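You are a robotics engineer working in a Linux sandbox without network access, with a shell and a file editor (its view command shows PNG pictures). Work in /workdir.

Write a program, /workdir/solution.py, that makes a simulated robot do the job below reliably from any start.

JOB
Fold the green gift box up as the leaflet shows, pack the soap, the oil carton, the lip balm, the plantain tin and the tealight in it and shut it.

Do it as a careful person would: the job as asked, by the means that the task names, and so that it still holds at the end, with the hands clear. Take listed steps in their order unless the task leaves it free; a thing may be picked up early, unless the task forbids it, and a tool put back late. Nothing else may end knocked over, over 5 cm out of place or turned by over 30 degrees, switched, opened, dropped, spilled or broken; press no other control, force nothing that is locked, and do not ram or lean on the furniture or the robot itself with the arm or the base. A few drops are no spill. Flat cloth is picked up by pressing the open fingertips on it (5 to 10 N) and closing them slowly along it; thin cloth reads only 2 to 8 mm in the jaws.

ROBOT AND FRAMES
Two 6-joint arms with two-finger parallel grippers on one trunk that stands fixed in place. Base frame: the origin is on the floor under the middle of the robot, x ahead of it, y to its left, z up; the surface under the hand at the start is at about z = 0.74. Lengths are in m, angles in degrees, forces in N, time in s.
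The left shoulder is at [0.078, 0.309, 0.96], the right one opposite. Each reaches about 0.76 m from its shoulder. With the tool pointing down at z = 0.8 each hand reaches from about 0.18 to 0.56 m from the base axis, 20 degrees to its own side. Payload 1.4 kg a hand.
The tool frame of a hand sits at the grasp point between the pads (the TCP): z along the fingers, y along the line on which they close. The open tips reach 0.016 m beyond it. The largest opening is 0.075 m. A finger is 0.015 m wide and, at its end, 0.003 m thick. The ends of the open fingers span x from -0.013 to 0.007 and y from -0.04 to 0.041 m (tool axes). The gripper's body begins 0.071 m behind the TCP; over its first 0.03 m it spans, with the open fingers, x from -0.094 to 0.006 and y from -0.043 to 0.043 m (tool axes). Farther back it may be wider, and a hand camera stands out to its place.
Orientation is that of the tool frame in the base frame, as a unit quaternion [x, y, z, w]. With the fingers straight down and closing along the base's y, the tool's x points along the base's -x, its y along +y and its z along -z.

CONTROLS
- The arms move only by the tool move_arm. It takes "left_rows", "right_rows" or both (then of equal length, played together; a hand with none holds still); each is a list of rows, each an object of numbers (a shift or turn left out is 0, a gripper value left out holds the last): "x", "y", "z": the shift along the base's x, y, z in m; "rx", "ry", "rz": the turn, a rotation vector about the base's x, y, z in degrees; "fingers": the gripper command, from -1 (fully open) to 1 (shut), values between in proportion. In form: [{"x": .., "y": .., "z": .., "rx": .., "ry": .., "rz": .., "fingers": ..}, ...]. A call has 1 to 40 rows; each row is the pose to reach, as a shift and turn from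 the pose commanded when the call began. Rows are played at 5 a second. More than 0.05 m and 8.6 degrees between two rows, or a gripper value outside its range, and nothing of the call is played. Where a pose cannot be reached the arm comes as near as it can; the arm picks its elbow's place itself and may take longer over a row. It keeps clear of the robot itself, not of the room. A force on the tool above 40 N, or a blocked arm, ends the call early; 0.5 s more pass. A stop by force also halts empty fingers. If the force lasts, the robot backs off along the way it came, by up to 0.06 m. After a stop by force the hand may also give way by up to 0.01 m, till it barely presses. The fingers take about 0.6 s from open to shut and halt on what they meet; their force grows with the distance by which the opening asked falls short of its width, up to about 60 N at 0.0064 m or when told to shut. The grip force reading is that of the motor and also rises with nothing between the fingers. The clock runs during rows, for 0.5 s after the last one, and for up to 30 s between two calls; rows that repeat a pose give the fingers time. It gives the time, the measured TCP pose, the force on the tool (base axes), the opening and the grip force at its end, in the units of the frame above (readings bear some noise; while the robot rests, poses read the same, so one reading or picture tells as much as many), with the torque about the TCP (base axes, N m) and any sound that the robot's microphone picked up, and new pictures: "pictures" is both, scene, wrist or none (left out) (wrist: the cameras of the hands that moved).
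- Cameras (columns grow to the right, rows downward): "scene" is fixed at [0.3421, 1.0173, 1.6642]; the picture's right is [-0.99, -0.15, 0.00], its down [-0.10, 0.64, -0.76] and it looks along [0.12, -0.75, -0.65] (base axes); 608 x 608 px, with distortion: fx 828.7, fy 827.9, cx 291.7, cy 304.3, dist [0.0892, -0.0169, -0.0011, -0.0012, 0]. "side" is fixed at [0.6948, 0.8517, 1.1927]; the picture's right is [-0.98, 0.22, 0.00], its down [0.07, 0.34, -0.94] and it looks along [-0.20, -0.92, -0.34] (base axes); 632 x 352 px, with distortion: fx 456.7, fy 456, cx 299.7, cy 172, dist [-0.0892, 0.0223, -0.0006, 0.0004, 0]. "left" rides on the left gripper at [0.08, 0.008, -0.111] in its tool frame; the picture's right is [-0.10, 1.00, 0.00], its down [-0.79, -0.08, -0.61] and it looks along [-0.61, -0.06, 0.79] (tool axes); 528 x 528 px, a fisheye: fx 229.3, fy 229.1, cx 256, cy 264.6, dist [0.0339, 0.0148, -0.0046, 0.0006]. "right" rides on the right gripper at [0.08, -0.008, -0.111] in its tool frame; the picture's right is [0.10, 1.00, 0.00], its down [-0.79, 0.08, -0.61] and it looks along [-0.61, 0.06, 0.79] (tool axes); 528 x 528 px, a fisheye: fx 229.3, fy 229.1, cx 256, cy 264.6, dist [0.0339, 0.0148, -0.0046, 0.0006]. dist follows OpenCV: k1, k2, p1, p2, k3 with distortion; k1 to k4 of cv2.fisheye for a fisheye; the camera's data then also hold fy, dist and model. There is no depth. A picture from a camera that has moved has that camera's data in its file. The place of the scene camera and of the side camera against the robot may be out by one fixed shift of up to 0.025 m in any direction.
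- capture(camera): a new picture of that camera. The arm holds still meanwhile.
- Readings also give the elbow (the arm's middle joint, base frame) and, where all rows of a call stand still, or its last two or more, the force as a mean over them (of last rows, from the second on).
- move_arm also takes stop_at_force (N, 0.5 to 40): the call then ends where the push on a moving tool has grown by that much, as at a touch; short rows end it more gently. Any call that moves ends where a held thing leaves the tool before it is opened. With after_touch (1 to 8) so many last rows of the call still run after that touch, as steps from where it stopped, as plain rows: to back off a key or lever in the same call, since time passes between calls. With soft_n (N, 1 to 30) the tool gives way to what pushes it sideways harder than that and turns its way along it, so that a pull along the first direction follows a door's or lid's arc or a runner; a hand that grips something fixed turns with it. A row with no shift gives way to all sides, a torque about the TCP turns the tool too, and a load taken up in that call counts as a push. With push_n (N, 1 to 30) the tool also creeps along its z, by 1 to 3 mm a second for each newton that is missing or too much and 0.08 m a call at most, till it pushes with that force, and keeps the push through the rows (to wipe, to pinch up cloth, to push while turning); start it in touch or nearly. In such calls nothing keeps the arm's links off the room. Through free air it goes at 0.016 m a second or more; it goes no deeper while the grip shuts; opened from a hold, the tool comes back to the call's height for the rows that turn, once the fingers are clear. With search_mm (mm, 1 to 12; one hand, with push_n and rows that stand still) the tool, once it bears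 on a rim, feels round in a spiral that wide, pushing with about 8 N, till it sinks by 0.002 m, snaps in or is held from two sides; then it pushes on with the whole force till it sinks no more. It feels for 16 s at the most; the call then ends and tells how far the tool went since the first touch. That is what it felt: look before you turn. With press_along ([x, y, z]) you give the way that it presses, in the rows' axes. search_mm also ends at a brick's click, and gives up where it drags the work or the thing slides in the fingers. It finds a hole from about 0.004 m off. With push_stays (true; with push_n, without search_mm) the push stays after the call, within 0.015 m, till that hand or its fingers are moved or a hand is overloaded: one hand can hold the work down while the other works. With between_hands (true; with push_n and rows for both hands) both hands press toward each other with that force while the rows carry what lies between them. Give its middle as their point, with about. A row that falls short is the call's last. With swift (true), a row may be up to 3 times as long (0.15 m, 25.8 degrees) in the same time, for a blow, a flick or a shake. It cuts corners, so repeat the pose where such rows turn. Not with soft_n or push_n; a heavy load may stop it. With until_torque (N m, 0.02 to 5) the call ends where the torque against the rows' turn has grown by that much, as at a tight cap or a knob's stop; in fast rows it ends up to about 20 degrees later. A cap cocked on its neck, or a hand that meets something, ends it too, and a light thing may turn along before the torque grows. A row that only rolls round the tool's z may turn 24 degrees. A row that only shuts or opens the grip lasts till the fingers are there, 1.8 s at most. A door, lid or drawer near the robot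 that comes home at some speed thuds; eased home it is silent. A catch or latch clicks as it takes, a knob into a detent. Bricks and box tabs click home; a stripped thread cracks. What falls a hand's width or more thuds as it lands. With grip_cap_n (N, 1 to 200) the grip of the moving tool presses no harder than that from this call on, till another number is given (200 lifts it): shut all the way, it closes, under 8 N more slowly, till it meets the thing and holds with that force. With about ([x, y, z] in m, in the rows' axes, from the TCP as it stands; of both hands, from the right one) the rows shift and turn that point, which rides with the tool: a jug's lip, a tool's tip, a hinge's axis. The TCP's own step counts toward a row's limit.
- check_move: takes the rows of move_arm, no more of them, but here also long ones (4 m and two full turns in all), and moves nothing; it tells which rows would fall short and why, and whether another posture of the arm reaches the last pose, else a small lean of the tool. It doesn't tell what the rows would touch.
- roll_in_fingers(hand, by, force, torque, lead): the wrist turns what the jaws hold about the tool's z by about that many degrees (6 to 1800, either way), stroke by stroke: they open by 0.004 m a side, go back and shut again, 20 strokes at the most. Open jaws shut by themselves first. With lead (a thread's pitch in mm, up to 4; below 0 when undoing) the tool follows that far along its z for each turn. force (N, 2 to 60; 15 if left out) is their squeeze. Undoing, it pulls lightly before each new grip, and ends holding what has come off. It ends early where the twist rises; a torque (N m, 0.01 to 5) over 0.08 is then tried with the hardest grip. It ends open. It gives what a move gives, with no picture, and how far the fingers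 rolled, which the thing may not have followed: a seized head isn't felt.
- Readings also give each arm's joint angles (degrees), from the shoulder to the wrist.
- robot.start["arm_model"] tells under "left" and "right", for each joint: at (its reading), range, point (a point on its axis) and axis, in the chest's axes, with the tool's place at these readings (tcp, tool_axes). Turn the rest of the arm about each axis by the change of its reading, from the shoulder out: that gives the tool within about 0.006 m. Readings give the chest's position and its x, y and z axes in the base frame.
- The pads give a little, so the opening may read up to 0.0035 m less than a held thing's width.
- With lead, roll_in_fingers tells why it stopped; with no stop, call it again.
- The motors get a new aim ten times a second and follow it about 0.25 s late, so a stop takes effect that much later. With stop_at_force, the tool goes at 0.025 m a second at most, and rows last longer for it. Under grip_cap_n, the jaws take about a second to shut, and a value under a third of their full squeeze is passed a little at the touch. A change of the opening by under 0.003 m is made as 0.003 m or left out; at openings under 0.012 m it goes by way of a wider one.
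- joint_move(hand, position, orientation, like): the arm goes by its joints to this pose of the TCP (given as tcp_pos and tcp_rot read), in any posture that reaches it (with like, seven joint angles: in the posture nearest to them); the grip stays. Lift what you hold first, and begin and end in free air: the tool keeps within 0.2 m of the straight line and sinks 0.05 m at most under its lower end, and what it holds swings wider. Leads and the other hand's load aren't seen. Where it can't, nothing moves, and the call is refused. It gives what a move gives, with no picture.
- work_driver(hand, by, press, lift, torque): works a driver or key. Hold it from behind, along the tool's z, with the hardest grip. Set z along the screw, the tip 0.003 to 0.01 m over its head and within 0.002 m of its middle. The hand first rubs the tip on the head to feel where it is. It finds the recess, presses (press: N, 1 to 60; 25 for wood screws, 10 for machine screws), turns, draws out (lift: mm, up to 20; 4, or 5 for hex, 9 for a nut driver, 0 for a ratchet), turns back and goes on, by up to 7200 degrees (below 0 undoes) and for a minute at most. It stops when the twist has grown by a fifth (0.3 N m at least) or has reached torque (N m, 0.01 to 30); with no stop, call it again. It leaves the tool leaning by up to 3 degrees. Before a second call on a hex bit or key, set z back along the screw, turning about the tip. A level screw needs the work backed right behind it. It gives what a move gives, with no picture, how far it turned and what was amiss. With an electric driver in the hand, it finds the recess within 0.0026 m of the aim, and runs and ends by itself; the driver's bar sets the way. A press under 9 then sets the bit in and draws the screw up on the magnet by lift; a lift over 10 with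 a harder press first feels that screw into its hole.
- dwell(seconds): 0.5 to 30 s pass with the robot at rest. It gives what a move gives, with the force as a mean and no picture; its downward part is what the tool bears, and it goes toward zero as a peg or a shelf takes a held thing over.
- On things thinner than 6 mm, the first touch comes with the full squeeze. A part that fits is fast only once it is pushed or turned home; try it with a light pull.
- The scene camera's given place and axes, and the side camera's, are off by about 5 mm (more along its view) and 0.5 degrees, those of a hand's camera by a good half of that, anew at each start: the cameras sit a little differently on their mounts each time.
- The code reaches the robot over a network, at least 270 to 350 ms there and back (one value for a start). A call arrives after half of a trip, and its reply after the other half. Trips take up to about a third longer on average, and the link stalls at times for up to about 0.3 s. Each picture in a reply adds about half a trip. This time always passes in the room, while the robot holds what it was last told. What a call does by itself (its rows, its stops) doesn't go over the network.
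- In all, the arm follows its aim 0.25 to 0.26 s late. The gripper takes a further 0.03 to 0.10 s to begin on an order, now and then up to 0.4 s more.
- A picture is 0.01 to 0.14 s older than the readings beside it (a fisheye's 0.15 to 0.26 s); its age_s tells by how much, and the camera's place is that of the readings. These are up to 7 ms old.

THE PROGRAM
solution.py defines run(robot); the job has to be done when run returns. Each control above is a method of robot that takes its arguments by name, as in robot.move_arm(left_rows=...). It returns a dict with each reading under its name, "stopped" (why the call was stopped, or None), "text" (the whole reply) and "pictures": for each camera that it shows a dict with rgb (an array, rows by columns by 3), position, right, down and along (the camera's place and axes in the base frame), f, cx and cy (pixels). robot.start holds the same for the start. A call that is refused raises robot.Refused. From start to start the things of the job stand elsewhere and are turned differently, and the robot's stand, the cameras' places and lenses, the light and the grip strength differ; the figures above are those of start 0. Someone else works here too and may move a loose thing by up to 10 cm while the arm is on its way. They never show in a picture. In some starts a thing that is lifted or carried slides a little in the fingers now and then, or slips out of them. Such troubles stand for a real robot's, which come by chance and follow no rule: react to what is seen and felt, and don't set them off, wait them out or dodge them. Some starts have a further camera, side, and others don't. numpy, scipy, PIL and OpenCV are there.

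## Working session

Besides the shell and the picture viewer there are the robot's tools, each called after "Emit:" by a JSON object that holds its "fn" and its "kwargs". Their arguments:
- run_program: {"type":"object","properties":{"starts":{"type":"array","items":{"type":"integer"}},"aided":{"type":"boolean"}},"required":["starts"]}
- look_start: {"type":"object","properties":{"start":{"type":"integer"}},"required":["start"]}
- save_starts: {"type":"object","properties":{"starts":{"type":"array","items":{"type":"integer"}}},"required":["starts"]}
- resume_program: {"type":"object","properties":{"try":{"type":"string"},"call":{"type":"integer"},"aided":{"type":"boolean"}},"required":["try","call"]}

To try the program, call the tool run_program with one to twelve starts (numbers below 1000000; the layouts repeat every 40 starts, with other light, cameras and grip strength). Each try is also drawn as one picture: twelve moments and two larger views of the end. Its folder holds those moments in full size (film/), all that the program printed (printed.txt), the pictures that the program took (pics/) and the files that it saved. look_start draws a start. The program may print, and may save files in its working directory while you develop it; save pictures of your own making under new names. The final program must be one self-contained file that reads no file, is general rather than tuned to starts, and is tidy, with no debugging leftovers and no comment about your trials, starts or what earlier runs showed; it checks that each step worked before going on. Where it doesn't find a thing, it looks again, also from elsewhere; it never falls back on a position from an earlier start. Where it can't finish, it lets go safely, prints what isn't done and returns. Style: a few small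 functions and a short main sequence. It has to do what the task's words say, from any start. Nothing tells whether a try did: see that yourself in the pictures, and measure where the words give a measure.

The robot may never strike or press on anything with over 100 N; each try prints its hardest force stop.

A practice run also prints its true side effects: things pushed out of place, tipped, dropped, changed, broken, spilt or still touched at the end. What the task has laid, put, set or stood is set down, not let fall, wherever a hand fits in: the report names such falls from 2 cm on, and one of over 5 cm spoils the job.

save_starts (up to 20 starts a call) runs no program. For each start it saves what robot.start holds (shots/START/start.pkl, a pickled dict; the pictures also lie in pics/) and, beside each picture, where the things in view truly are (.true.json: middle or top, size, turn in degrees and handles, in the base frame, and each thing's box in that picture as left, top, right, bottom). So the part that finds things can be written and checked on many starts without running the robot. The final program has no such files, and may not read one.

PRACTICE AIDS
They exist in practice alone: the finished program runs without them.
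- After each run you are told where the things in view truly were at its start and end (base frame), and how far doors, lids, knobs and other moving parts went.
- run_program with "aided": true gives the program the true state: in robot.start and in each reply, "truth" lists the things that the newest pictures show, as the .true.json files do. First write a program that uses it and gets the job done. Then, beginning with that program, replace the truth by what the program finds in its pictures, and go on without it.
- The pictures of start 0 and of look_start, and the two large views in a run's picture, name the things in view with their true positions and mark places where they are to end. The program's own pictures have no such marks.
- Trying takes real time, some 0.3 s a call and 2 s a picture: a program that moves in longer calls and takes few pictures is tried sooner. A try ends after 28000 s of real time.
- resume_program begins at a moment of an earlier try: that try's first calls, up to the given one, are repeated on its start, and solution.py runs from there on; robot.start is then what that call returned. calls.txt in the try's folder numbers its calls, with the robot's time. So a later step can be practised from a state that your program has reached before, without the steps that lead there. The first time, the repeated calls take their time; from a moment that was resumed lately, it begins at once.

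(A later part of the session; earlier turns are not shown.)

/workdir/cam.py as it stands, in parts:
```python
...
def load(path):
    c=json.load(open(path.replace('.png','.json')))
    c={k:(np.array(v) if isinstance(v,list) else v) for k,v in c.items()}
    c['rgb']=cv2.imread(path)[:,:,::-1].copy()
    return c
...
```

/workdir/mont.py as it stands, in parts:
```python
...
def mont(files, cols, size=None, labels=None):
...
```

```bash
cd /workdir; ls; wc -l *.py; cat lib.py
```

```text
__pycache__
box.py
cam.py
fit0.py
kin.py
last.sh
lib.py
mont.py
pics
runs
shots
solution.py
start0
v
   98 box.py
   47 cam.py
   48 fit0.py
   42 kin.py
  118 lib.py
   11 mont.py
   25 solution.py
  389 total
import numpy as np, pickle, time
from scipy.spatial.transform import Rotation as Rot
from kin import *
np.set_printoptions(precision=4,suppress=True,linewidth=200)
HANDS=('left','right')
def rv(R): return Rot.from_matrix(R).as_rotvec(degrees=True)
def rm(v): return Rot.from_rotvec(v,degrees=True).as_matrix()
def read(r,h): return pose(r[h+'_tcp_pos'],Rot.from_quat(r[h+'_tcp_rot']).as_matrix())
def lerp(A,B,s): return pose(A[:3,3]+s*(B[:3,3]-A[:3,3]),rm(s*rv(B[:3,:3]@A[:3,:3].T))@A[:3,:3])
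def dist(A,B): return np.linalg.norm(A[:3,3]-B[:3,3]),np.linalg.norm(rv(A[:3,:3]@B[:3,:3].T))
class Bot:
    def __init__(s,robot):
        s.robot=robot; s.r=robot.start; s.cmd={h:read(s.r,h) for h in HANDS}; s.log=[]; s.n=0; s.parts={}
    def dense(s,h,ways,step,turn):
        out=[]; A=s.cmd[h]
        for B in ways:
            d,a=dist(A,B); n=int(max(d/step,a/turn))+1
            out+=[lerp(A,B,k/n) for k in range(1,n+1)]; A=B
        return out
    def play(s,paths,f=None,pic='none',**kw):
        n=max(len(p) for p in paths.values()); f=f or {}
        for k in range(0,n,40):
            args={}
            for h,p in paths.items():
                p=(p+[p[-1]]*n)[k:min(n,k+40)]; C=s.cmd[h]
                args[h+'_rows']=[dict(zip(['x','y','z','rx','ry','rz'],map(float,np.r_[T[:3,3]-C[:3,3],rv(T[:3,:3]@C[:3,:3].T)]))) for T in p]
                if h in f:
                    for r in args[h+'_rows']: r['fingers']=float(f[h])
                s.cmd[h]=p[-1]
            s.note(s.robot.move_arm(**args,pictures=pic if k+40>=n else 'none',**kw))
            extra=[l for l in s.r['text'].split('\n') if not l.startswith(('left_','right_','chest','time','left joints allow','right joints allow'))]
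            if extra: say('NOTE',s.n,extra)
            if s.r['stopped'] or 'out of reach' in s.r['text']:
                say('STOP',s.n,s.r['stopped'])
                for h in paths: s.cmd[h]=read(s.r,h)
                break
        return s.r
    def note(s,r):
        s.r={**s.r,**r}; r=s.r; s.n+=1
        for t in r.get('truth',[]): s.parts[t['name'].replace('green gift box','').strip() or 'box']=t
        s.log.append(dict(r,n=s.n,cmd={h:c.copy() for h,c in s.cmd.items()},pictures={k:{a:b for a,b in v.items() if a!='rgb'} for k,v in r['pictures'].items()}))
    def go(s,h,*ways,f=None,pic='none',step=0.035,turn=7,hold=1,**kw):
        p=s.dense(h,ways,step,turn)
        return s.play({h:p+[p[-1]]*hold},None if f is None else {h:f},pic,**kw)
    def cap(s,c):
        r=s.robot.capture(camera=c); s.note(r); return r['pictures'][c]
    def save(s): pickle.dump(s.log,open('log.pkl','wb'))
from box import *
import cam
BAND=np.array([0.45,1.3,0.9,0.65,0.55,0.7])
TIP=0.016
_log=[]
def say(*a):
    open('log.txt','a').write(' '.join(str(x) for x in a)+'\n')
class Arm(Bot):
    def __init__(s,robot):
        super().__init__(robot)
        s.delta={h:np.zeros(6) for h in HANDS}; s.ff={h:np.zeros(6) for h in HANDS}; s.goal={h:s.cmd[h] for h in HANDS}
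        s.mount={h:np.zeros(3) for h in HANDS}; s.ang={}; s.B=np.eye(4); s.truth(s.r)
    def truth(s,r):
        pts=[]
        for t in r.get('truth',[]):
            n=t['name'].replace('green gift box','').strip()
            if n in TRUE: s.ang[TRUE[n]]=t['now']
            if n=='': s.box=t; s.B=pose([*t['centre'][:2],TABLE],Rz(t['yaw']-180))
    def note(s,r): super().note(r); s.truth(r)
    def q(s,h): return ik(h,read(s.r,h))[0]
    def now(s,h): return fk(h,s.q(h)+s.delta[h])
    def look(s,h,c=None):
        c=c or s.cap(h); Tr=read(s.r,h); M=np.linalg.inv(Tr)@camT(c); M[:3,3]+=s.mount[h]; q=s.q(h)
        f=lambda x:stack(np.linalg.inv(fk(h,q+x)@M)@s.B,s.ang)
        first=not s.delta[h].any()
        x,cov,n,m=fit([(c,f)],s.delta[h],np.eye(6)*(9 if first else .5),(25,20,12,7,4,3,2) if first else (10,6,4,3,2))
        s.delta[h]=x; say('look',h,x.round(1),n,m); cv2.imwrite(f'look{s.n:03d}_{h}.png',draw(c,f(x)))
    def plan(s,h,ways,step=0.03,turn=6,comp=1):
        out=[]; A=s.goal[h]; qp=ik(h,A)[0]; worst=99
        for Bn in ways:
            d,a=dist(A,Bn); n=int(max(d/step,a/turn))+1
            for k in range(1,n+1):
                q,m=ik(h,lerp(A,Bn,k/n)); worst=min(worst,m); dq=q-qp; qp=q
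                s.ff[h]=np.clip(s.ff[h]+dq*6,-BAND,BAND)*comp
                out.append(fk(h,q-s.delta[h]+s.ff[h]))
            A=Bn
        if worst<3: say('margin',h,worst)
        s.goal[h]=A
        return s.dense(h,out,0.048,8.3)
    def move(s,h,*ways,f=None,pic='none',step=0.03,turn=6,hold=1,**kw):
        p=s.plan(h,ways,step,turn)
        s.play({h:p+[p[-1]]*hold},None if f is None else {h:f},pic,**kw)
        if pic=='wrist': s.look(h,s.r['pictures'][h])
    def settle(s,h,n=3,tol=0.0012):
        for _ in range(n):
            e=ik(h,s.goal[h])[0]-s.delta[h]-s.q(h); err=(s.now(h)@[0,0,TIP,1]-s.goal[h]@[0,0,TIP,1])[:3]
            qc=ik(h,s.cmd[h])[0]; say(' settle',h,(err*1e3).round(1),'e',e.round(1),'lead',(qc-s.q(h)).round(1))
            if np.linalg.norm(err)<tol: break
            lead=qc-s.q(h); new=np.where(abs(e)>0.08,e+np.sign(e)*np.maximum(BAND*.9,lead*np.sign(e)),lead)
            s.ff[h]=np.clip(new-e,-BAND,BAND); s.go(h,fk(h,s.q(h)+new),hold=1)
    def at(s,p,R,tip=(0,0,TIP)):
        return s.B@pose(np.array(p)-R@tip,R)
    def tip(s,h,tip=(0,0,TIP)): return ((np.linalg.inv(s.B)@s.now(h)@[*tip,1])[:3]*1e3).round(1)
    def tell(s,h,tag='',tip=(0,0,TIP)):
        say(s.n,tag,h[0],'tip',s.tip(h,tip),'F',np.round(s.r[h+'_ft_force'],1),'w',s.r[h+'_width'],'box',s.box['centre'],s.box['yaw'],s.box['tilt'],{k:v for k,v in s.ang.items() if abs(v)>0.5})
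import copy, glob
KEEP=('cmd','delta','ff','goal','mount','ang','B','n','box')
def _snap(fn):
    def g(s,*a,**k):
        out=fn(s,*a,**k); s.snaps[s.n]=(s.r['time'],s.r['left_tcp_pos'],s.r['right_tcp_pos'],copy.deepcopy({k:getattr(s,k) for k in KEEP})); return out
    return g
for _n in ('move','settle','look','cap','go'): setattr(Arm,_n,_snap(getattr(Arm,_n)))
def start(robot,exp):
    b=Arm(robot); b.snaps={}; b.mount['left']=np.array([0.0028,0,0.0021])
    if robot.start['time']>0:
        for f in sorted(glob.glob('/workdir/runs/*/snaps.pkl'))[::-1]:
            S=pickle.load(open(f,'rb')); hit=[v for v in S.values() if v[0]==robot.start['time'] and np.allclose(v[1],robot.start['left_tcp_pos'],atol=3e-4) and np.allclose(v[2],robot.start['right_tcp_pos'],atol=3e-4)]
            if hit: b.__dict__.update(hit[-1][3]); say('resumed',f,b.n); break
        else: raise Exception('no snapshot')
    try: exp(b)
    finally: b.save(); pickle.dump(b.snaps,open('snaps.pkl','wb'))
```

```bash
cd /workdir; cat kin.py cam.py box.py; cat solution.py; cat last.sh mont.py
```

```text
import numpy as np
from scipy.spatial.transform import Rotation as Rot
SH={'left':np.array([0.06,0.3,0.96]),'right':np.array([0.06,-0.3,0.96])}
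D=np.diag([-1.,1,-1])
LO=np.array([-148,-88,2,-88,2,-118.]); HI=np.array([173,118,175,88,178,118.])
def Rx(a): a=np.radians(a); c,s=np.cos(a),np.sin(a); return np.array([[1,0,0],[0,c,-s],[0,s,c]])
def Ry(a): a=np.radians(a); c,s=np.cos(a),np.sin(a); return np.array([[c,0,s],[0,1,0],[-s,0,c]])
def Rz(a): a=np.radians(a); c,s=np.cos(a),np.sin(a); return np.array([[c,-s,0],[s,c,0],[0,0,1]])
def pose(p,R=np.eye(3)):
    T=np.eye(4); T[:3,:3]=R; T[:3,3]=p; return T
def frames(h,q):
    g=1 if h=='right' else -1
    R1=Rz(g*q[0]); p2=SH[h]+R1@[0.02,0,0]
    R2=R1@Ry(q[1]); p3=p2+R2@[0,0,0.264]
    R3=R2@Ry(q[2]-90); p4=p3+R3@[0.245,0,0.06]
    R4=R3@Ry(q[3]-90); w=p4+R4@[0,0,-0.074]
    R5=R4@Rx(-g*(q[4]-90)); R6=R5@Rz(-g*q[5])@D
    return [pose(SH[h],R1),pose(p2,R2),pose(p3,R3),pose(p4,R4),pose(w,R5),pose(w+R6@[0.044,0,0.1663],R6)]
def fk(h,q): return frames(h,q)[-1]
def ik(h,T):
    """joint angles and the margin (deg) to the nearest limit; negative if unreachable"""
    g=1 if h=='right' else -1
    R=T[:3,:3]; w=T[:3,3]-R@[0.044,0,0.1663]-SH[h]
    a=np.degrees(np.arctan2(w[1],w[0])); M=Rz(-a)@R@D
    b=np.degrees(np.arcsin(np.clip(-M[1,2],-1,1))); p=np.degrees(np.arctan2(M[0,2],M[2,2])); c=np.degrees(np.arctan2(M[1,0],M[1,1]))
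    r=np.hypot(w[0],w[1])-0.02+0.074*np.sin(np.radians(p)); z=w[2]+0.074*np.cos(np.radians(p))
    L1,L2=0.264,np.hypot(0.245,0.06); d=np.hypot(r,z)
    ce=(d*d-L1*L1-L2*L2)/(2*L1*L2); e=np.arccos(np.clip(ce,-1,1))
    q2=np.degrees(np.arctan2(r,z)-np.arctan2(L2*np.sin(e),L1+L2*np.cos(e))); q3=np.degrees(e+np.arctan2(0.06,0.245))
    q=np.array([g*a,q2,q3,p+180-q2-q3,90-g*b,-g*c])
    m=min((q-LO).min(),(HI-q).min(),(L1+L2-d)*1000)
    return q,m
def q6(q7): return np.delete(np.array(q7,float),2)
if __name__=='__main__':
    import pickle
    np.set_printoptions(precision=4,suppress=True)
    for h,q,p,r in [('left',[-0.8,43.4,0,95.6,45.2,11.2,-4.5],[0.4177,0.1422,0.9],[0.002,0.773,-0.635,0.001]),('right',[41.8,51.9,0,66.2,19.4,120.2,29.3],[0.5491,0.0507,0.8661],[-0.004,0.905,0.006,0.426])]:
        print(fk(h,q6(q))[:3,3],p,ik(h,pose(p,Rot.from_quat(r).as_matrix())),q)
def jac(h,q,tip=(0,0,0)):
    F=frames(h,q); g=1 if h=='right' else -1; p=(F[-1]@[*tip,1])[:3]
    ax=[g*F[0][:3,2],F[1][:3,1],F[2][:3,1],F[3][:3,1],-g*F[4][:3,0],-g*F[4][:3,2]]; at=[F[0],F[1],F[2],F[3],F[4],F[4]]
    return np.array([np.r_[np.cross(a,p-T[:3,3]),a] for a,T in zip(ax,at)]).T
import numpy as np, cv2, json, pickle
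def load(path):
    c=json.load(open(path.replace('.png','.json')))
    c={k:(np.array(v) if isinstance(v,list) else v) for k,v in c.items()}
    c['rgb']=cv2.imread(path)[:,:,::-1].copy()
    return c
def camT(c):
    T=np.eye(4); R=np.c_[c['right'],c['down'],c['along']]
    u,_,vt=np.linalg.svd(R); T[:3,:3]=u@vt; T[:3,3]=c['position']; return T
def proj_c(c,P):
    x,y,z=P[...,0],P[...,1],P[...,2]; d=c.get('dist',np.zeros(5))
    if c.get('model')=='fisheye':
        r=np.hypot(x,y)+1e-12; t=np.arctan2(r,z); t2=t*t
        s=t*(1+t2*(d[0]+t2*(d[1]+t2*(d[2]+t2*d[3]))))/r
        a,b=x*s,y*s
    else:
        a,b=x/z,y/z; r2=a*a+b*b; k=1+r2*(d[0]+r2*(d[1]+r2*d[4]))
        a,b=a*k+2*d[2]*a*b+d[3]*(r2+2*a*a),b*k+d[2]*(r2+2*b*b)+2*d[3]*a*b
    return np.stack([c['f']*a+c['cx'],c.get('fy',c['f'])*b+c['cy']],-1)
def proj(c,P,T=None):
    T=camT(c) if T is None else T
    return proj_c(c,(np.asarray(P)-T[:3,3])@T[:3,:3])
def rays_c(c,uv):
    uv=np.asarray(uv,float); K=np.array([[c['f'],0,c['cx']],[0,c.get('fy',c['f']),c['cy']],[0,0,1]])
    if c.get('model')=='fisheye':
        a=(uv[...,0]-c['cx'])/c['f']; b=(uv[...,1]-c['cy'])/c['fy']; r=np.hypot(a,b)+1e-12; t=r.copy(); d=c['dist']
        for _ in range(12):
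            t2=t*t; t=r/(1+t2*(d[0]+t2*(d[1]+t2*(d[2]+t2*d[3]))))
        return np.stack([a/r*np.sin(t),b/r*np.sin(t),np.cos(t)],-1)
    p=cv2.undistortPoints(uv.reshape(-1,1,2),K,np.array(c['dist'],float)).reshape(uv.shape)
    v=np.concatenate([p,np.ones(p.shape[:-1]+(1,))],-1); return v/np.linalg.norm(v,axis=-1,keepdims=True)
def sample(c,P,T=None):
    uv=proj(c,P,T).astype(np.float32)
    return cv2.remap(c['rgb'],uv[...,0],uv[...,1],cv2.INTER_CUBIC)
def pinhole(c,look,up,fov=50,n=600,T=None):
    T=camT(c) if T is None else T
    z=np.asarray(look)-T[:3,3]; z/=np.linalg.norm(z); x=np.cross(z,up); x/=np.linalg.norm(x); y=np.cross(z,x)
    g=np.linspace(-1,1,n)*np.tan(np.radians(fov/2)); X,Y=np.meshgrid(g,g)
    return sample(c,T[:3,3]+z+X[...,None]*x+Y[...,None]*y,T)
import glob, os
def loadrun(d):
    L=pickle.load(open(d+'/log.pkl','rb'))
    for name in ['left','right','scene','side']:
        fs=[f for f in sorted(glob.glob(d+f'/pics/*_{name}.png')) if not os.path.basename(f).startswith('000')]
        rs=[r for r in L if name in r['pictures']]
        for r,f in zip(rs[::-1],fs[::-1]): r['pictures'][name]['rgb']=cv2.imread(f)[:,:,::-1].copy(); r['pictures'][name]['file']=f
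    return L
import numpy as np, cv2
from scipy.ndimage import map_coordinates
from kin import *
from cam import camT, proj, proj_c
CARD=0.0028; TABLE=0.74
def _both(half): return half+[(-u,v) for u,v in half[::-1]]
# name: parent, point on crease, crease axis, outline (mm in the flat blank)
PANELS={'floor':(None,(0,0),(1,0),_both([(101.5,66.5),(101.5,-66.5)])),
 'front':('floor',(0,66.5),(1,0),_both([(100.3,115.5),(100.3,66.5)])),
 'top':('front',(0,115.5),(1,0),_both([(97.5,122.4),(97.5,115.5)])),
 'inner':('top',(0,122.4),(1,0),_both([(37,169.5),(38,172.5),(71,172.5),(72,169.5),(94.6,169.5),(97.5,122.4)])),
 'back':('floor',(0,-66.5),(-1,0),_both([(100.3,-66.5),(100.3,-115.7)])),
 'lid':('back',(0,-115.7),(-1,0),_both([(97,-115.7),(97,-238.6)])),
 'flap':('lid',(0,-238.6),(-1,0),_both([(90.5,-238.6),(79.8,-276)]))}
for g,n in ((1,'+'),(-1,'-')):
    m=lambda pts:[(g*u,v) for u,v in pts][::g]
    PANELS['side'+n]=('floor',(g*101.5,0),(0,-g),m([(101.5,63.2),(149.1,63.2),(149.1,-63.2),(101.5,-63.2)]))
    PANELS['fear'+n]=('side'+n,(0,63.2),(1,0),m([(103,123.3),(137.7,123.3),(147.3,103),(147.4,63.2),(103,63.2)]))
    PANELS['bear'+n]=('side'+n,(0,-63.2),(-1,0),m([(103,-63.2),(147.4,-63.2),(147.3,-97),(138,-117.1),(103,-117.1)]))
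    PANELS['wing'+n]=('lid',(g*97,0),(0,-g),m([(97,-119.8),(110.6,-125.8),(120.8,-136.4),(130.4,-151.7),(136.9,-167),(136.9,-213),(97,-229)]))
NAMES=list(PANELS)
TRUE={'front wall':'front','wall top':'top','inner wall':'inner','back wall':'back','lid':'lid','lid flap':'flap'}
for s,n in (('left','+'),('right','-')): TRUE.update({s+' side':'side'+n,s+' front ear':'fear'+n,s+' back ear':'bear'+n,s+' lid wing':'wing'+n})
def panel_poses(ang):
    out={'floor':np.eye(4)}
    for n,(par,p,a,_) in PANELS.items():
        if par:
            t=ang.get(n,0.); R=Rx(t*a[0]) if a[0] else Ry(t*a[1]); c=np.array([p[0]/1e3,p[1]/1e3,CARD/2])
            out[n]=out[par]@pose(c-R@c,R)
    return out
def _samples(step=4.):
    P,N,I=[],[],[]
    for k,(_,_,_,poly) in enumerate(PANELS.values()):
        poly=np.array(poly,float)
        for a,b in zip(poly,np.roll(poly,-1,0)):
            l=np.linalg.norm(b-a); m=int(l/step) if l>8 else 0
            for s in (np.arange(m)+.5)/max(m,1): P.append([*(a+s*(b-a))/1e3,0]); N.append([(a-b)[1]/l,(b-a)[0]/l,0]); I.append(k)
    return np.array(P),np.array(N),np.array(I)
EP,EN,EI=_samples()
def place(Ts,I,P): return np.einsum('nij,nj->ni',Ts[I,:3,:3],P)+Ts[I,:3,3]
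def stack(C,ang):
    pp=panel_poses(ang); return C@np.array([pp[n] for n in NAMES])
def hidden(Ts,X,skip=None):
    """points X (camera frame) that some panel hides; panels in Ts are given in the camera frame"""
    out=np.zeros(len(X),bool)
    for k,n in enumerate(NAMES):
        Ti=np.linalg.inv(Ts[k]); o=Ti[:3,3]; d=X@Ti[:3,:3].T
        t=(CARD/2-o[2])/np.where(abs(d[:,2])<1e-9,1e-9,d[:,2]); q=(o[:2]+t[:,None]*d[:,:2])*1e3
        poly=cv2.convexHull(np.float32(PANELS[n][3]),clockwise=False)[:,0]; e=np.roll(poly,-1,0)-poly
        ins=((e[:,0]*(q[:,None,1]-poly[:,1])-e[:,1]*(q[:,None,0]-poly[:,0]))>=0).all(1)&(t>0)&(t<1)
        out|=ins if skip is None else ins&(skip!=k)
    return out
def rim(c,Ts,outline=True):
    """model edge points on the silhouette: panel coords, panel index, pixel, outward normal"""
    X=place(Ts,EI,EP); up=Ts[EI,:3,2]; Nw=np.einsum('nij,nj->ni',Ts[EI,:3,:3],EN)
    top=((X*Nw).sum(1)*(X*up).sum(1))<0
    P=EP+top[:,None]*[0,0,CARD]; X=place(Ts,EI,P); uv=proj_c(c,X)
    tn=proj_c(c,X+np.cross(up,Nw)*1e-4)-uv; n=np.c_[tn[:,1],-tn[:,0]]; n/=np.linalg.norm(n,axis=1)[:,None]+1e-12
    side=np.cross(np.cross(up,Nw),X); side/=np.linalg.norm(side,axis=1)[:,None]
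    side*=np.sign((side*(Nw+np.where(top,1,-1)[:,None]*up)).sum(1))[:,None]
    n*=np.sign(((proj_c(c,X+side*1e-4)-uv)*n).sum(1))[:,None]
    h,w=c['rgb'].shape[:2]; r=np.linalg.norm(X,axis=1)
    ok=(uv>5).all(1)&(uv[:,0]<w-5)&(uv[:,1]<h-5)&(X[:,2]>0.42*r)
    off=side*(3.5*r/c['f'])[:,None]
    ok&=~hidden(Ts,(X+off)*9)&~hidden(Ts,(X+off*.4)*9) if outline else ~hidden(Ts,X*.985,EI)
    return P[ok],EI[ok],uv[ok],n[ok]
def prep(c):
    if 'green' not in c:
        f=cv2.GaussianBlur(c['rgb'].astype(np.float32),(0,0),0.7)
        c['green']=(f[...,1]-f[...,0])/(f[...,1]+f[...,0]+20); c['value']=f.max(-1)
    return c
def edges(c,uv,n,R):
    s=np.arange(-R-2.5,R+2.6,.5); Q=uv[:,None]+s[None,:,None]*n[:,None]
    G,V=(map_coordinates(c[k],[Q[...,1],Q[...,0]],order=1) for k in ('green','value'))
    cr=(G[:,4:-6]>0.02)&(G[:,5:-5]<=0.02)&(G[:,10:]<-0.05)&(G[:,:-10]>0.08)&(V[:,10:]>45)
    k=np.argmin(np.where(cr,abs(s[4:-6]),999),1); i=np.arange(len(k)); ok=cr[i,k]; k=k+4
    return ok,uv+(s[k]+.5*(G[i,k]-0.02)/(G[i,k]-G[i,k+1]+1e-9))[:,None]*n
def fit(views,x0,cov,radii=(20,12,7,4,3,2)):
    """views: (picture, function from the parameters to the panels' poses in its camera frame)"""
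    x=x0.copy(); W=np.linalg.inv(cov); sd=np.sqrt(np.diag(cov))
    for R in radii:
        obs=[]
        for c,f in views:
            P,I,uv,n=rim(prep(c),f(x)); ok,E=edges(c,uv,n,R); obs.append((c,f,P[ok],I[ok],E[ok],n[ok],len(ok)))
        res=lambda x:np.concatenate([((proj_c(c,place(f(x),I,P))-E)*n).sum(1) for c,f,P,I,E,n,_ in obs])
        r=res(x); J=np.array([(res(x+np.eye(len(x))[k]*sd[k]*1e-3)-r)/(sd[k]*1e-3) for k in range(len(x))]).T
        dx=np.zeros(len(x)); sc=max(R/4,.5)
        for _ in range(5):
            w=1/(1+((r+J@dx)/sc)**2)/(3*sc)**2; H=J.T@(J*w[:,None])+W
            dx=-np.linalg.solve(H,J.T@(w*r)+W@(x-x0))
        x=x+dx
    r=res(x)
    return x,np.linalg.inv(H),int((abs(r)<1).sum()),sum(o[-1] for o in obs)
def draw(c,Ts,scale=1):
    im=cv2.resize(c['rgb'][:,:,::-1],None,fx=scale,fy=scale,interpolation=cv2.INTER_CUBIC)
    for o,col in ((False,(255,0,255)),(True,(0,0,255))):
        for p in rim(c,Ts,o)[2]: cv2.circle(im,tuple(np.round(((p+.5)*scale-.5)*8).astype(int).tolist()),6,col,-1,cv2.LINE_AA,3)
    return im
import sys; sys.path.insert(0,'/workdir')
from lib import *
def run(robot): start(robot,exp)
def exp(b):
    b.move('right',b.at([-0.05,-0.06,0.10],D),f=1,pic='wrist')
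    b.move('right',pose([0.3,-0.3,0.9],D))
    b.move('left',b.at([-0.05,0.06,0.10],D),f=1,pic='wrist')
    b.move('left',pose([0.40,0.14,0.85],Rz(-28)@Rx(-72)@D),f=1,pic='wrist')
    for a,f in [(0,1),(0,-1),(90,-1),(90,1),(150,1)]:
        R=Rz(a)@D; T=pose(np.array([0.35,0.02,0.80])+R@[0.044,0,0],R)
        b.move('right',T,f=f,hold=4); b.cap('left')
    b.move('right',pose([0.33,-0.3,0.88],D))
    rng=np.random.default_rng(0); data=[]
    for p,R in [([0.42,0.05,0.78],D),([0.40,0.06,0.78],Rx(-25)@Rz(-80)@D),([0.45,0.03,0.78],Rz(-40)@Ry(-35)@D),([0.33,0.05,0.80],Rx(-15)@Rz(40)@D),([0.3,0.4,0.9],D)]:
        b.move('left',pose(p,R),f=-1); C=b.cmd['right']; k=0
        while k<70:
            far=p[1]<0.3
            T=pose(np.array(p)+rng.uniform(-1,1,3)*[0.12,0.05,0.03]+[0,-0.02,0.02] if far else rng.uniform([0.1,-0.2,0.77],[0.25,0.1,0.9]),rm(np.r_[rng.uniform(-10,45),rng.uniform(-45,20),0])@Rz(rng.uniform(-60,130))@D)
            path=[lerp(C,T,s) for s in np.linspace(0.3,1,40)]
            if min(ik('right',X)[1] for X in path)<4: continue
            k+=1
            rows=[dict(zip(['x','y','z','rx','ry','rz'],map(float,np.r_[X[:3,3]-C[:3,3],rv(X[:3,:3]@C[:3,:3].T)]))) for X in path]
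            r=b.robot.check_move(right_rows=rows); data.append((b.cmd['left'],b.q('left'),path,r['text']))
    pickle.dump(data,open('probe.pkl','wb'))
    for d in data[::40]: say(d[3][:400])
cd /workdir; d=$(ls -d runs/* | tail -1); echo $d; cat $d/log.txt | cut -c1-${1:-230}
import sys, cv2, numpy as np
def mont(files, cols, size=None, labels=None):
    ims=[cv2.imread(f) if isinstance(f,str) else f for f in files]
    if size: ims=[cv2.resize(i,(size,int(size*i.shape[0]/i.shape[1])),interpolation=cv2.INTER_AREA if size<i.shape[1] else cv2.INTER_CUBIC) for i in ims]
    h=max(i.shape[0] for i in ims); w=max(i.shape[1] for i in ims)
    rows=(len(ims)+cols-1)//cols
    out=np.zeros((rows*h,cols*w,3),np.uint8)
    for k,i in enumerate(ims):
        r,c=divmod(k,cols); out[r*h:r*h+i.shape[0],c*w:c*w+i.shape[1]]=i
        if labels: cv2.putText(out,str(labels[k]),(c*w+4,r*h+16),0,0.55,(0,255,255),2)
    return out
```

View /workdir/start0/pics/000_scene.png

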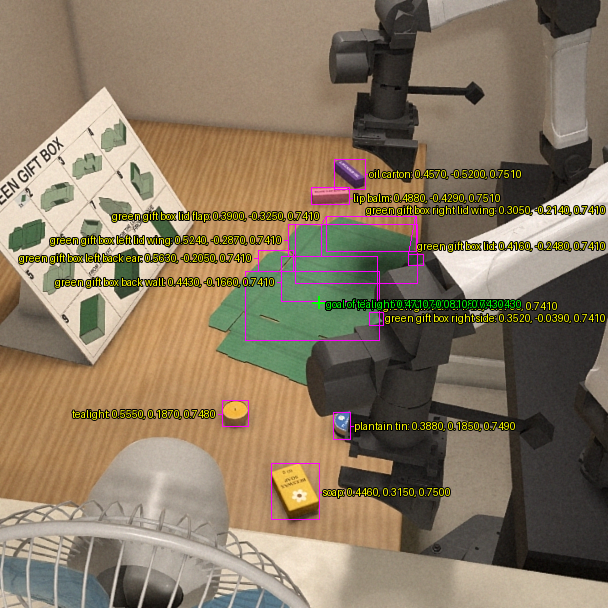

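```bash
cd /workdir; ls v runs/011_start3 runs/011_start3/pics; cat shots/3/pics/000_scene.true.json | head -c 3500
```

```text
runs/011_start3:
calls.txt
film
film.png
log.pkl
log.txt
look001_right.png
look003_left.png
look004_left.png
pics
printed.txt
probe.pkl
snaps.pkl
solution.py

runs/011_start3/pics:
000_left.json
000_left.png
000_right.json
000_right.png
000_scene.json
000_scene.png
000_side.json
000_side.png
001_right.json
001_right.png
004_left.json
004_left.png
005_left.json
005_left.png
008_left.json
008_left.png
011_left.json
011_left.png
014_left.json
014_left.png
016_left.json
016_left.png
019_left.json
019_left.png

v:
a.png
{"time_s": 0.0, "things": [{"name": "green gift box", "centre": [0.477, 0.001, 0.741], "size": [0.203, 0.133, 0.003], "yaw": 172.0, "tilt": 0, "foot_top_z": [0.74, 0.743], "box": [233, 292, 364, 358]}, {"name": "soap", "centre": [0.408, 0.374, 0.75], "size": [0.044, 0.07, 0.021], "yaw": 77.0, "tilt": 0, "foot_top_z": [0.74, 0.761], "box": [339, 505, 402, 558]}, {"name": "green gift box inside", "top": [0.477, -0.001, 0.743], "size": [0.176, 0.096], "yaw": 172.0}, {"name": "oil carton", "centre": [0.396, -0.38, 0.751], "size": [0.023, 0.084, 0.022], "yaw": -65.0, "tilt": 0, "foot_top_z": [0.74, 0.762], "box": [313, 183, 354, 206]}, {"name": "lip balm", "centre": [0.394, -0.317, 0.751], "size": [0.023, 0.074, 0.022], "yaw": -94.0, "tilt": 0, "foot_top_z": [0.74, 0.762], "box": [318, 203, 355, 219]}, {"name": "plantain tin", "centre": [0.339, 0.295, 0.749], "size": [0.04, 0.04, 0.019], "yaw": -113.0, "tilt": 0, "foot_top_z": [0.74, 0.759], "box": [401, 456, 433, 490]}, {"name": "tealight", "centre": [0.486, 0.3, 0.748], "size": [0.038, 0.038, 0.017], "yaw": -102.0, "tilt": 0, "foot_top_z": [0.74, 0.757], "box": [289, 462, 318, 494]}, {"name":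 "green gift box right back ear", "centre": [0.34, -0.071, 0.741], "handles": [[0.341, -0.092, 0.741]], "moves": "turns", "axis": [-0.99, 0.14, 0.0], "pivot": [0.343, -0.043, 0.741], "now": 0.0, "shut_open": [90.0, 0.0], "box": [366, 281, 392, 304]}, {"name": "green gift box right lid wing", "centre": [0.337, -0.161, 0.741], "handles": [[0.321, -0.17, 0.741]], "moves": "turns", "axis": [0.14, 0.99, 0.0], "pivot": [0.356, -0.161, 0.741], "now": 0.0, "shut_open": [90.0, 0.0], "box": [363, 244, 386, 281]}, {"name": "green gift box right side", "centre": [0.353, 0.019, 0.741], "moves": "turns", "axis": [0.14, 0.99, 0.0], "pivot": [0.377, 0.015, 0.741], "now": 0.0, "shut_open": [90.0, 0.0], "box": [361, 303, 393, 360]}, {"name": "green gift box back wall", "centre": [0.464, -0.089, 0.741], "moves": "turns", "axis": [-0.99, 0.14, 0.0], "pivot": [0.468, -0.065, 0.741], "now": -0.0, "shut_open": [90.0, 0.0], "box": [248, 274, 365, 301]}, {"name": "green gift box right front ear", "centre": [0.366, 0.11, 0.741], "handles": [[0.374, 0.132, 0.741]], "moves": "turns", "axis": [0.99, -0.14, 0.0], "pivot": [0.361, 0.082, 0.741], "now": -0.0, "shut_open": [90.0, 0.0], "box": [362, 355, 392, 388]}, {"name": "green gift box lid", "centre": [0.452, -0.175, 0.741], "moves": "turns", "axis": [-0.99, 0.14, 0.0], "pivot": [0.461, -0.114, 0.741], "now": -0.0, "shut_open": [90.0, 0.0], "box": [254, 235, 365, 283]}, {"name": "green gift box lid flap", "centre": [0.44, -0.255, 0.741], "handles": [[0.438, -0.268, 0.741]], "moves": "turns", "axis": [-0.99, 0.14, 0.0], "pivot": [0.443, -0.235, 0.741], "now": 0.0, "shut_open": [90.0, 0.0], "box": [268, 223, 362, 242]}, {"name": "green gift box front wall", "centre": [0.491, 0.091, 0.741], "moves": "turns", "axis": [0.99, -0.14, 0.0], "pivot": [0.487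, 0.067, 0.741], "now": -0.0, "shut_open": [90.0, 0.0], "box": [226, 346, 362, 382]}, {"name": "green gift box wall top", "centre": [0.495, 0.119, 0.741], "moves": "turns", "axis": [0.99, -0.14, 0.0], "pivot": [0.494, 0.115, 0.741], "now": -0.0, "shut_open": [90.0, 0.0], "box": [229, 369, 359, 384]}]}
```

```bash
cd /workdir; python -c "
from mont import *
fs=['runs/011_start3/pics/%03d_left.png'%k for k in (8,11,14,16,19)]+['runs/011_start3/pics/001_right.png']
cv2.imwrite('v/a.png',mont(fs,3,500))
import pickle,re,collections
D=pickle.load(open('runs/011_start3/probe.pkl','rb'))
for k in range(5):
    C=collections.Counter()
    for d in D[70*k:70*k+70]:
        t=d[3]; m=re.search(r'\(row \d+: ([^;)]*)',t); C[m.group(1) if m else t[:40]]+=1
    print(k,D[70*k][0][:3,3],D[70*k][1].round(1),C)
print(D[1][3]); print(D[2][3])
"
```

```text
0 [0.4002 0.1232 0.8396] [  8.4  62.6  64.1  83.6  33.  -37.3] Counter({'every row is in reach': 67, 'the arm would meet the other arm': 3})
1 [0.39213996 0.05982995 0.7883714 ] [ 32.6  34.5 105.5  27.2  69.9 -42.2] Counter({'the arm would meet the other arm': 42, 'every row is in reach': 27, "the arm would meet the robot's body": 1})
2 [0.43216791 0.02977437 0.77479496] [ 34.8  33.  112.7  -0.9  85.   -1.3] Counter({'every row is in reach': 43, 'the arm would meet the other arm': 27})
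3 [0.31577444 0.05413201 0.80434631] [ 31.8  22.3 125.7  19.8  76.8  75.8] Counter({'every row is in reach': 34, 'the arm would meet the other arm': 29, "the arm would meet the robot's body": 7})
4 [0.2965251  0.40028453 0.9016482 ] [-21.1   4.5 117.3  57.1  89.6 -17.2] Counter({"the arm would meet the robot's body": 47, 'every row is in reach': 23})
right hand would fall short: row 35, 36, 37, 38, 39, 40 (row 35: the arm would meet the other arm; short by 0.003 m and 1.0 degrees; no clear posture reaches the last pose from here; it does with the tool turned by [14.0, 5.0, 0.0] degrees about the base axes)
every row is in reach
```

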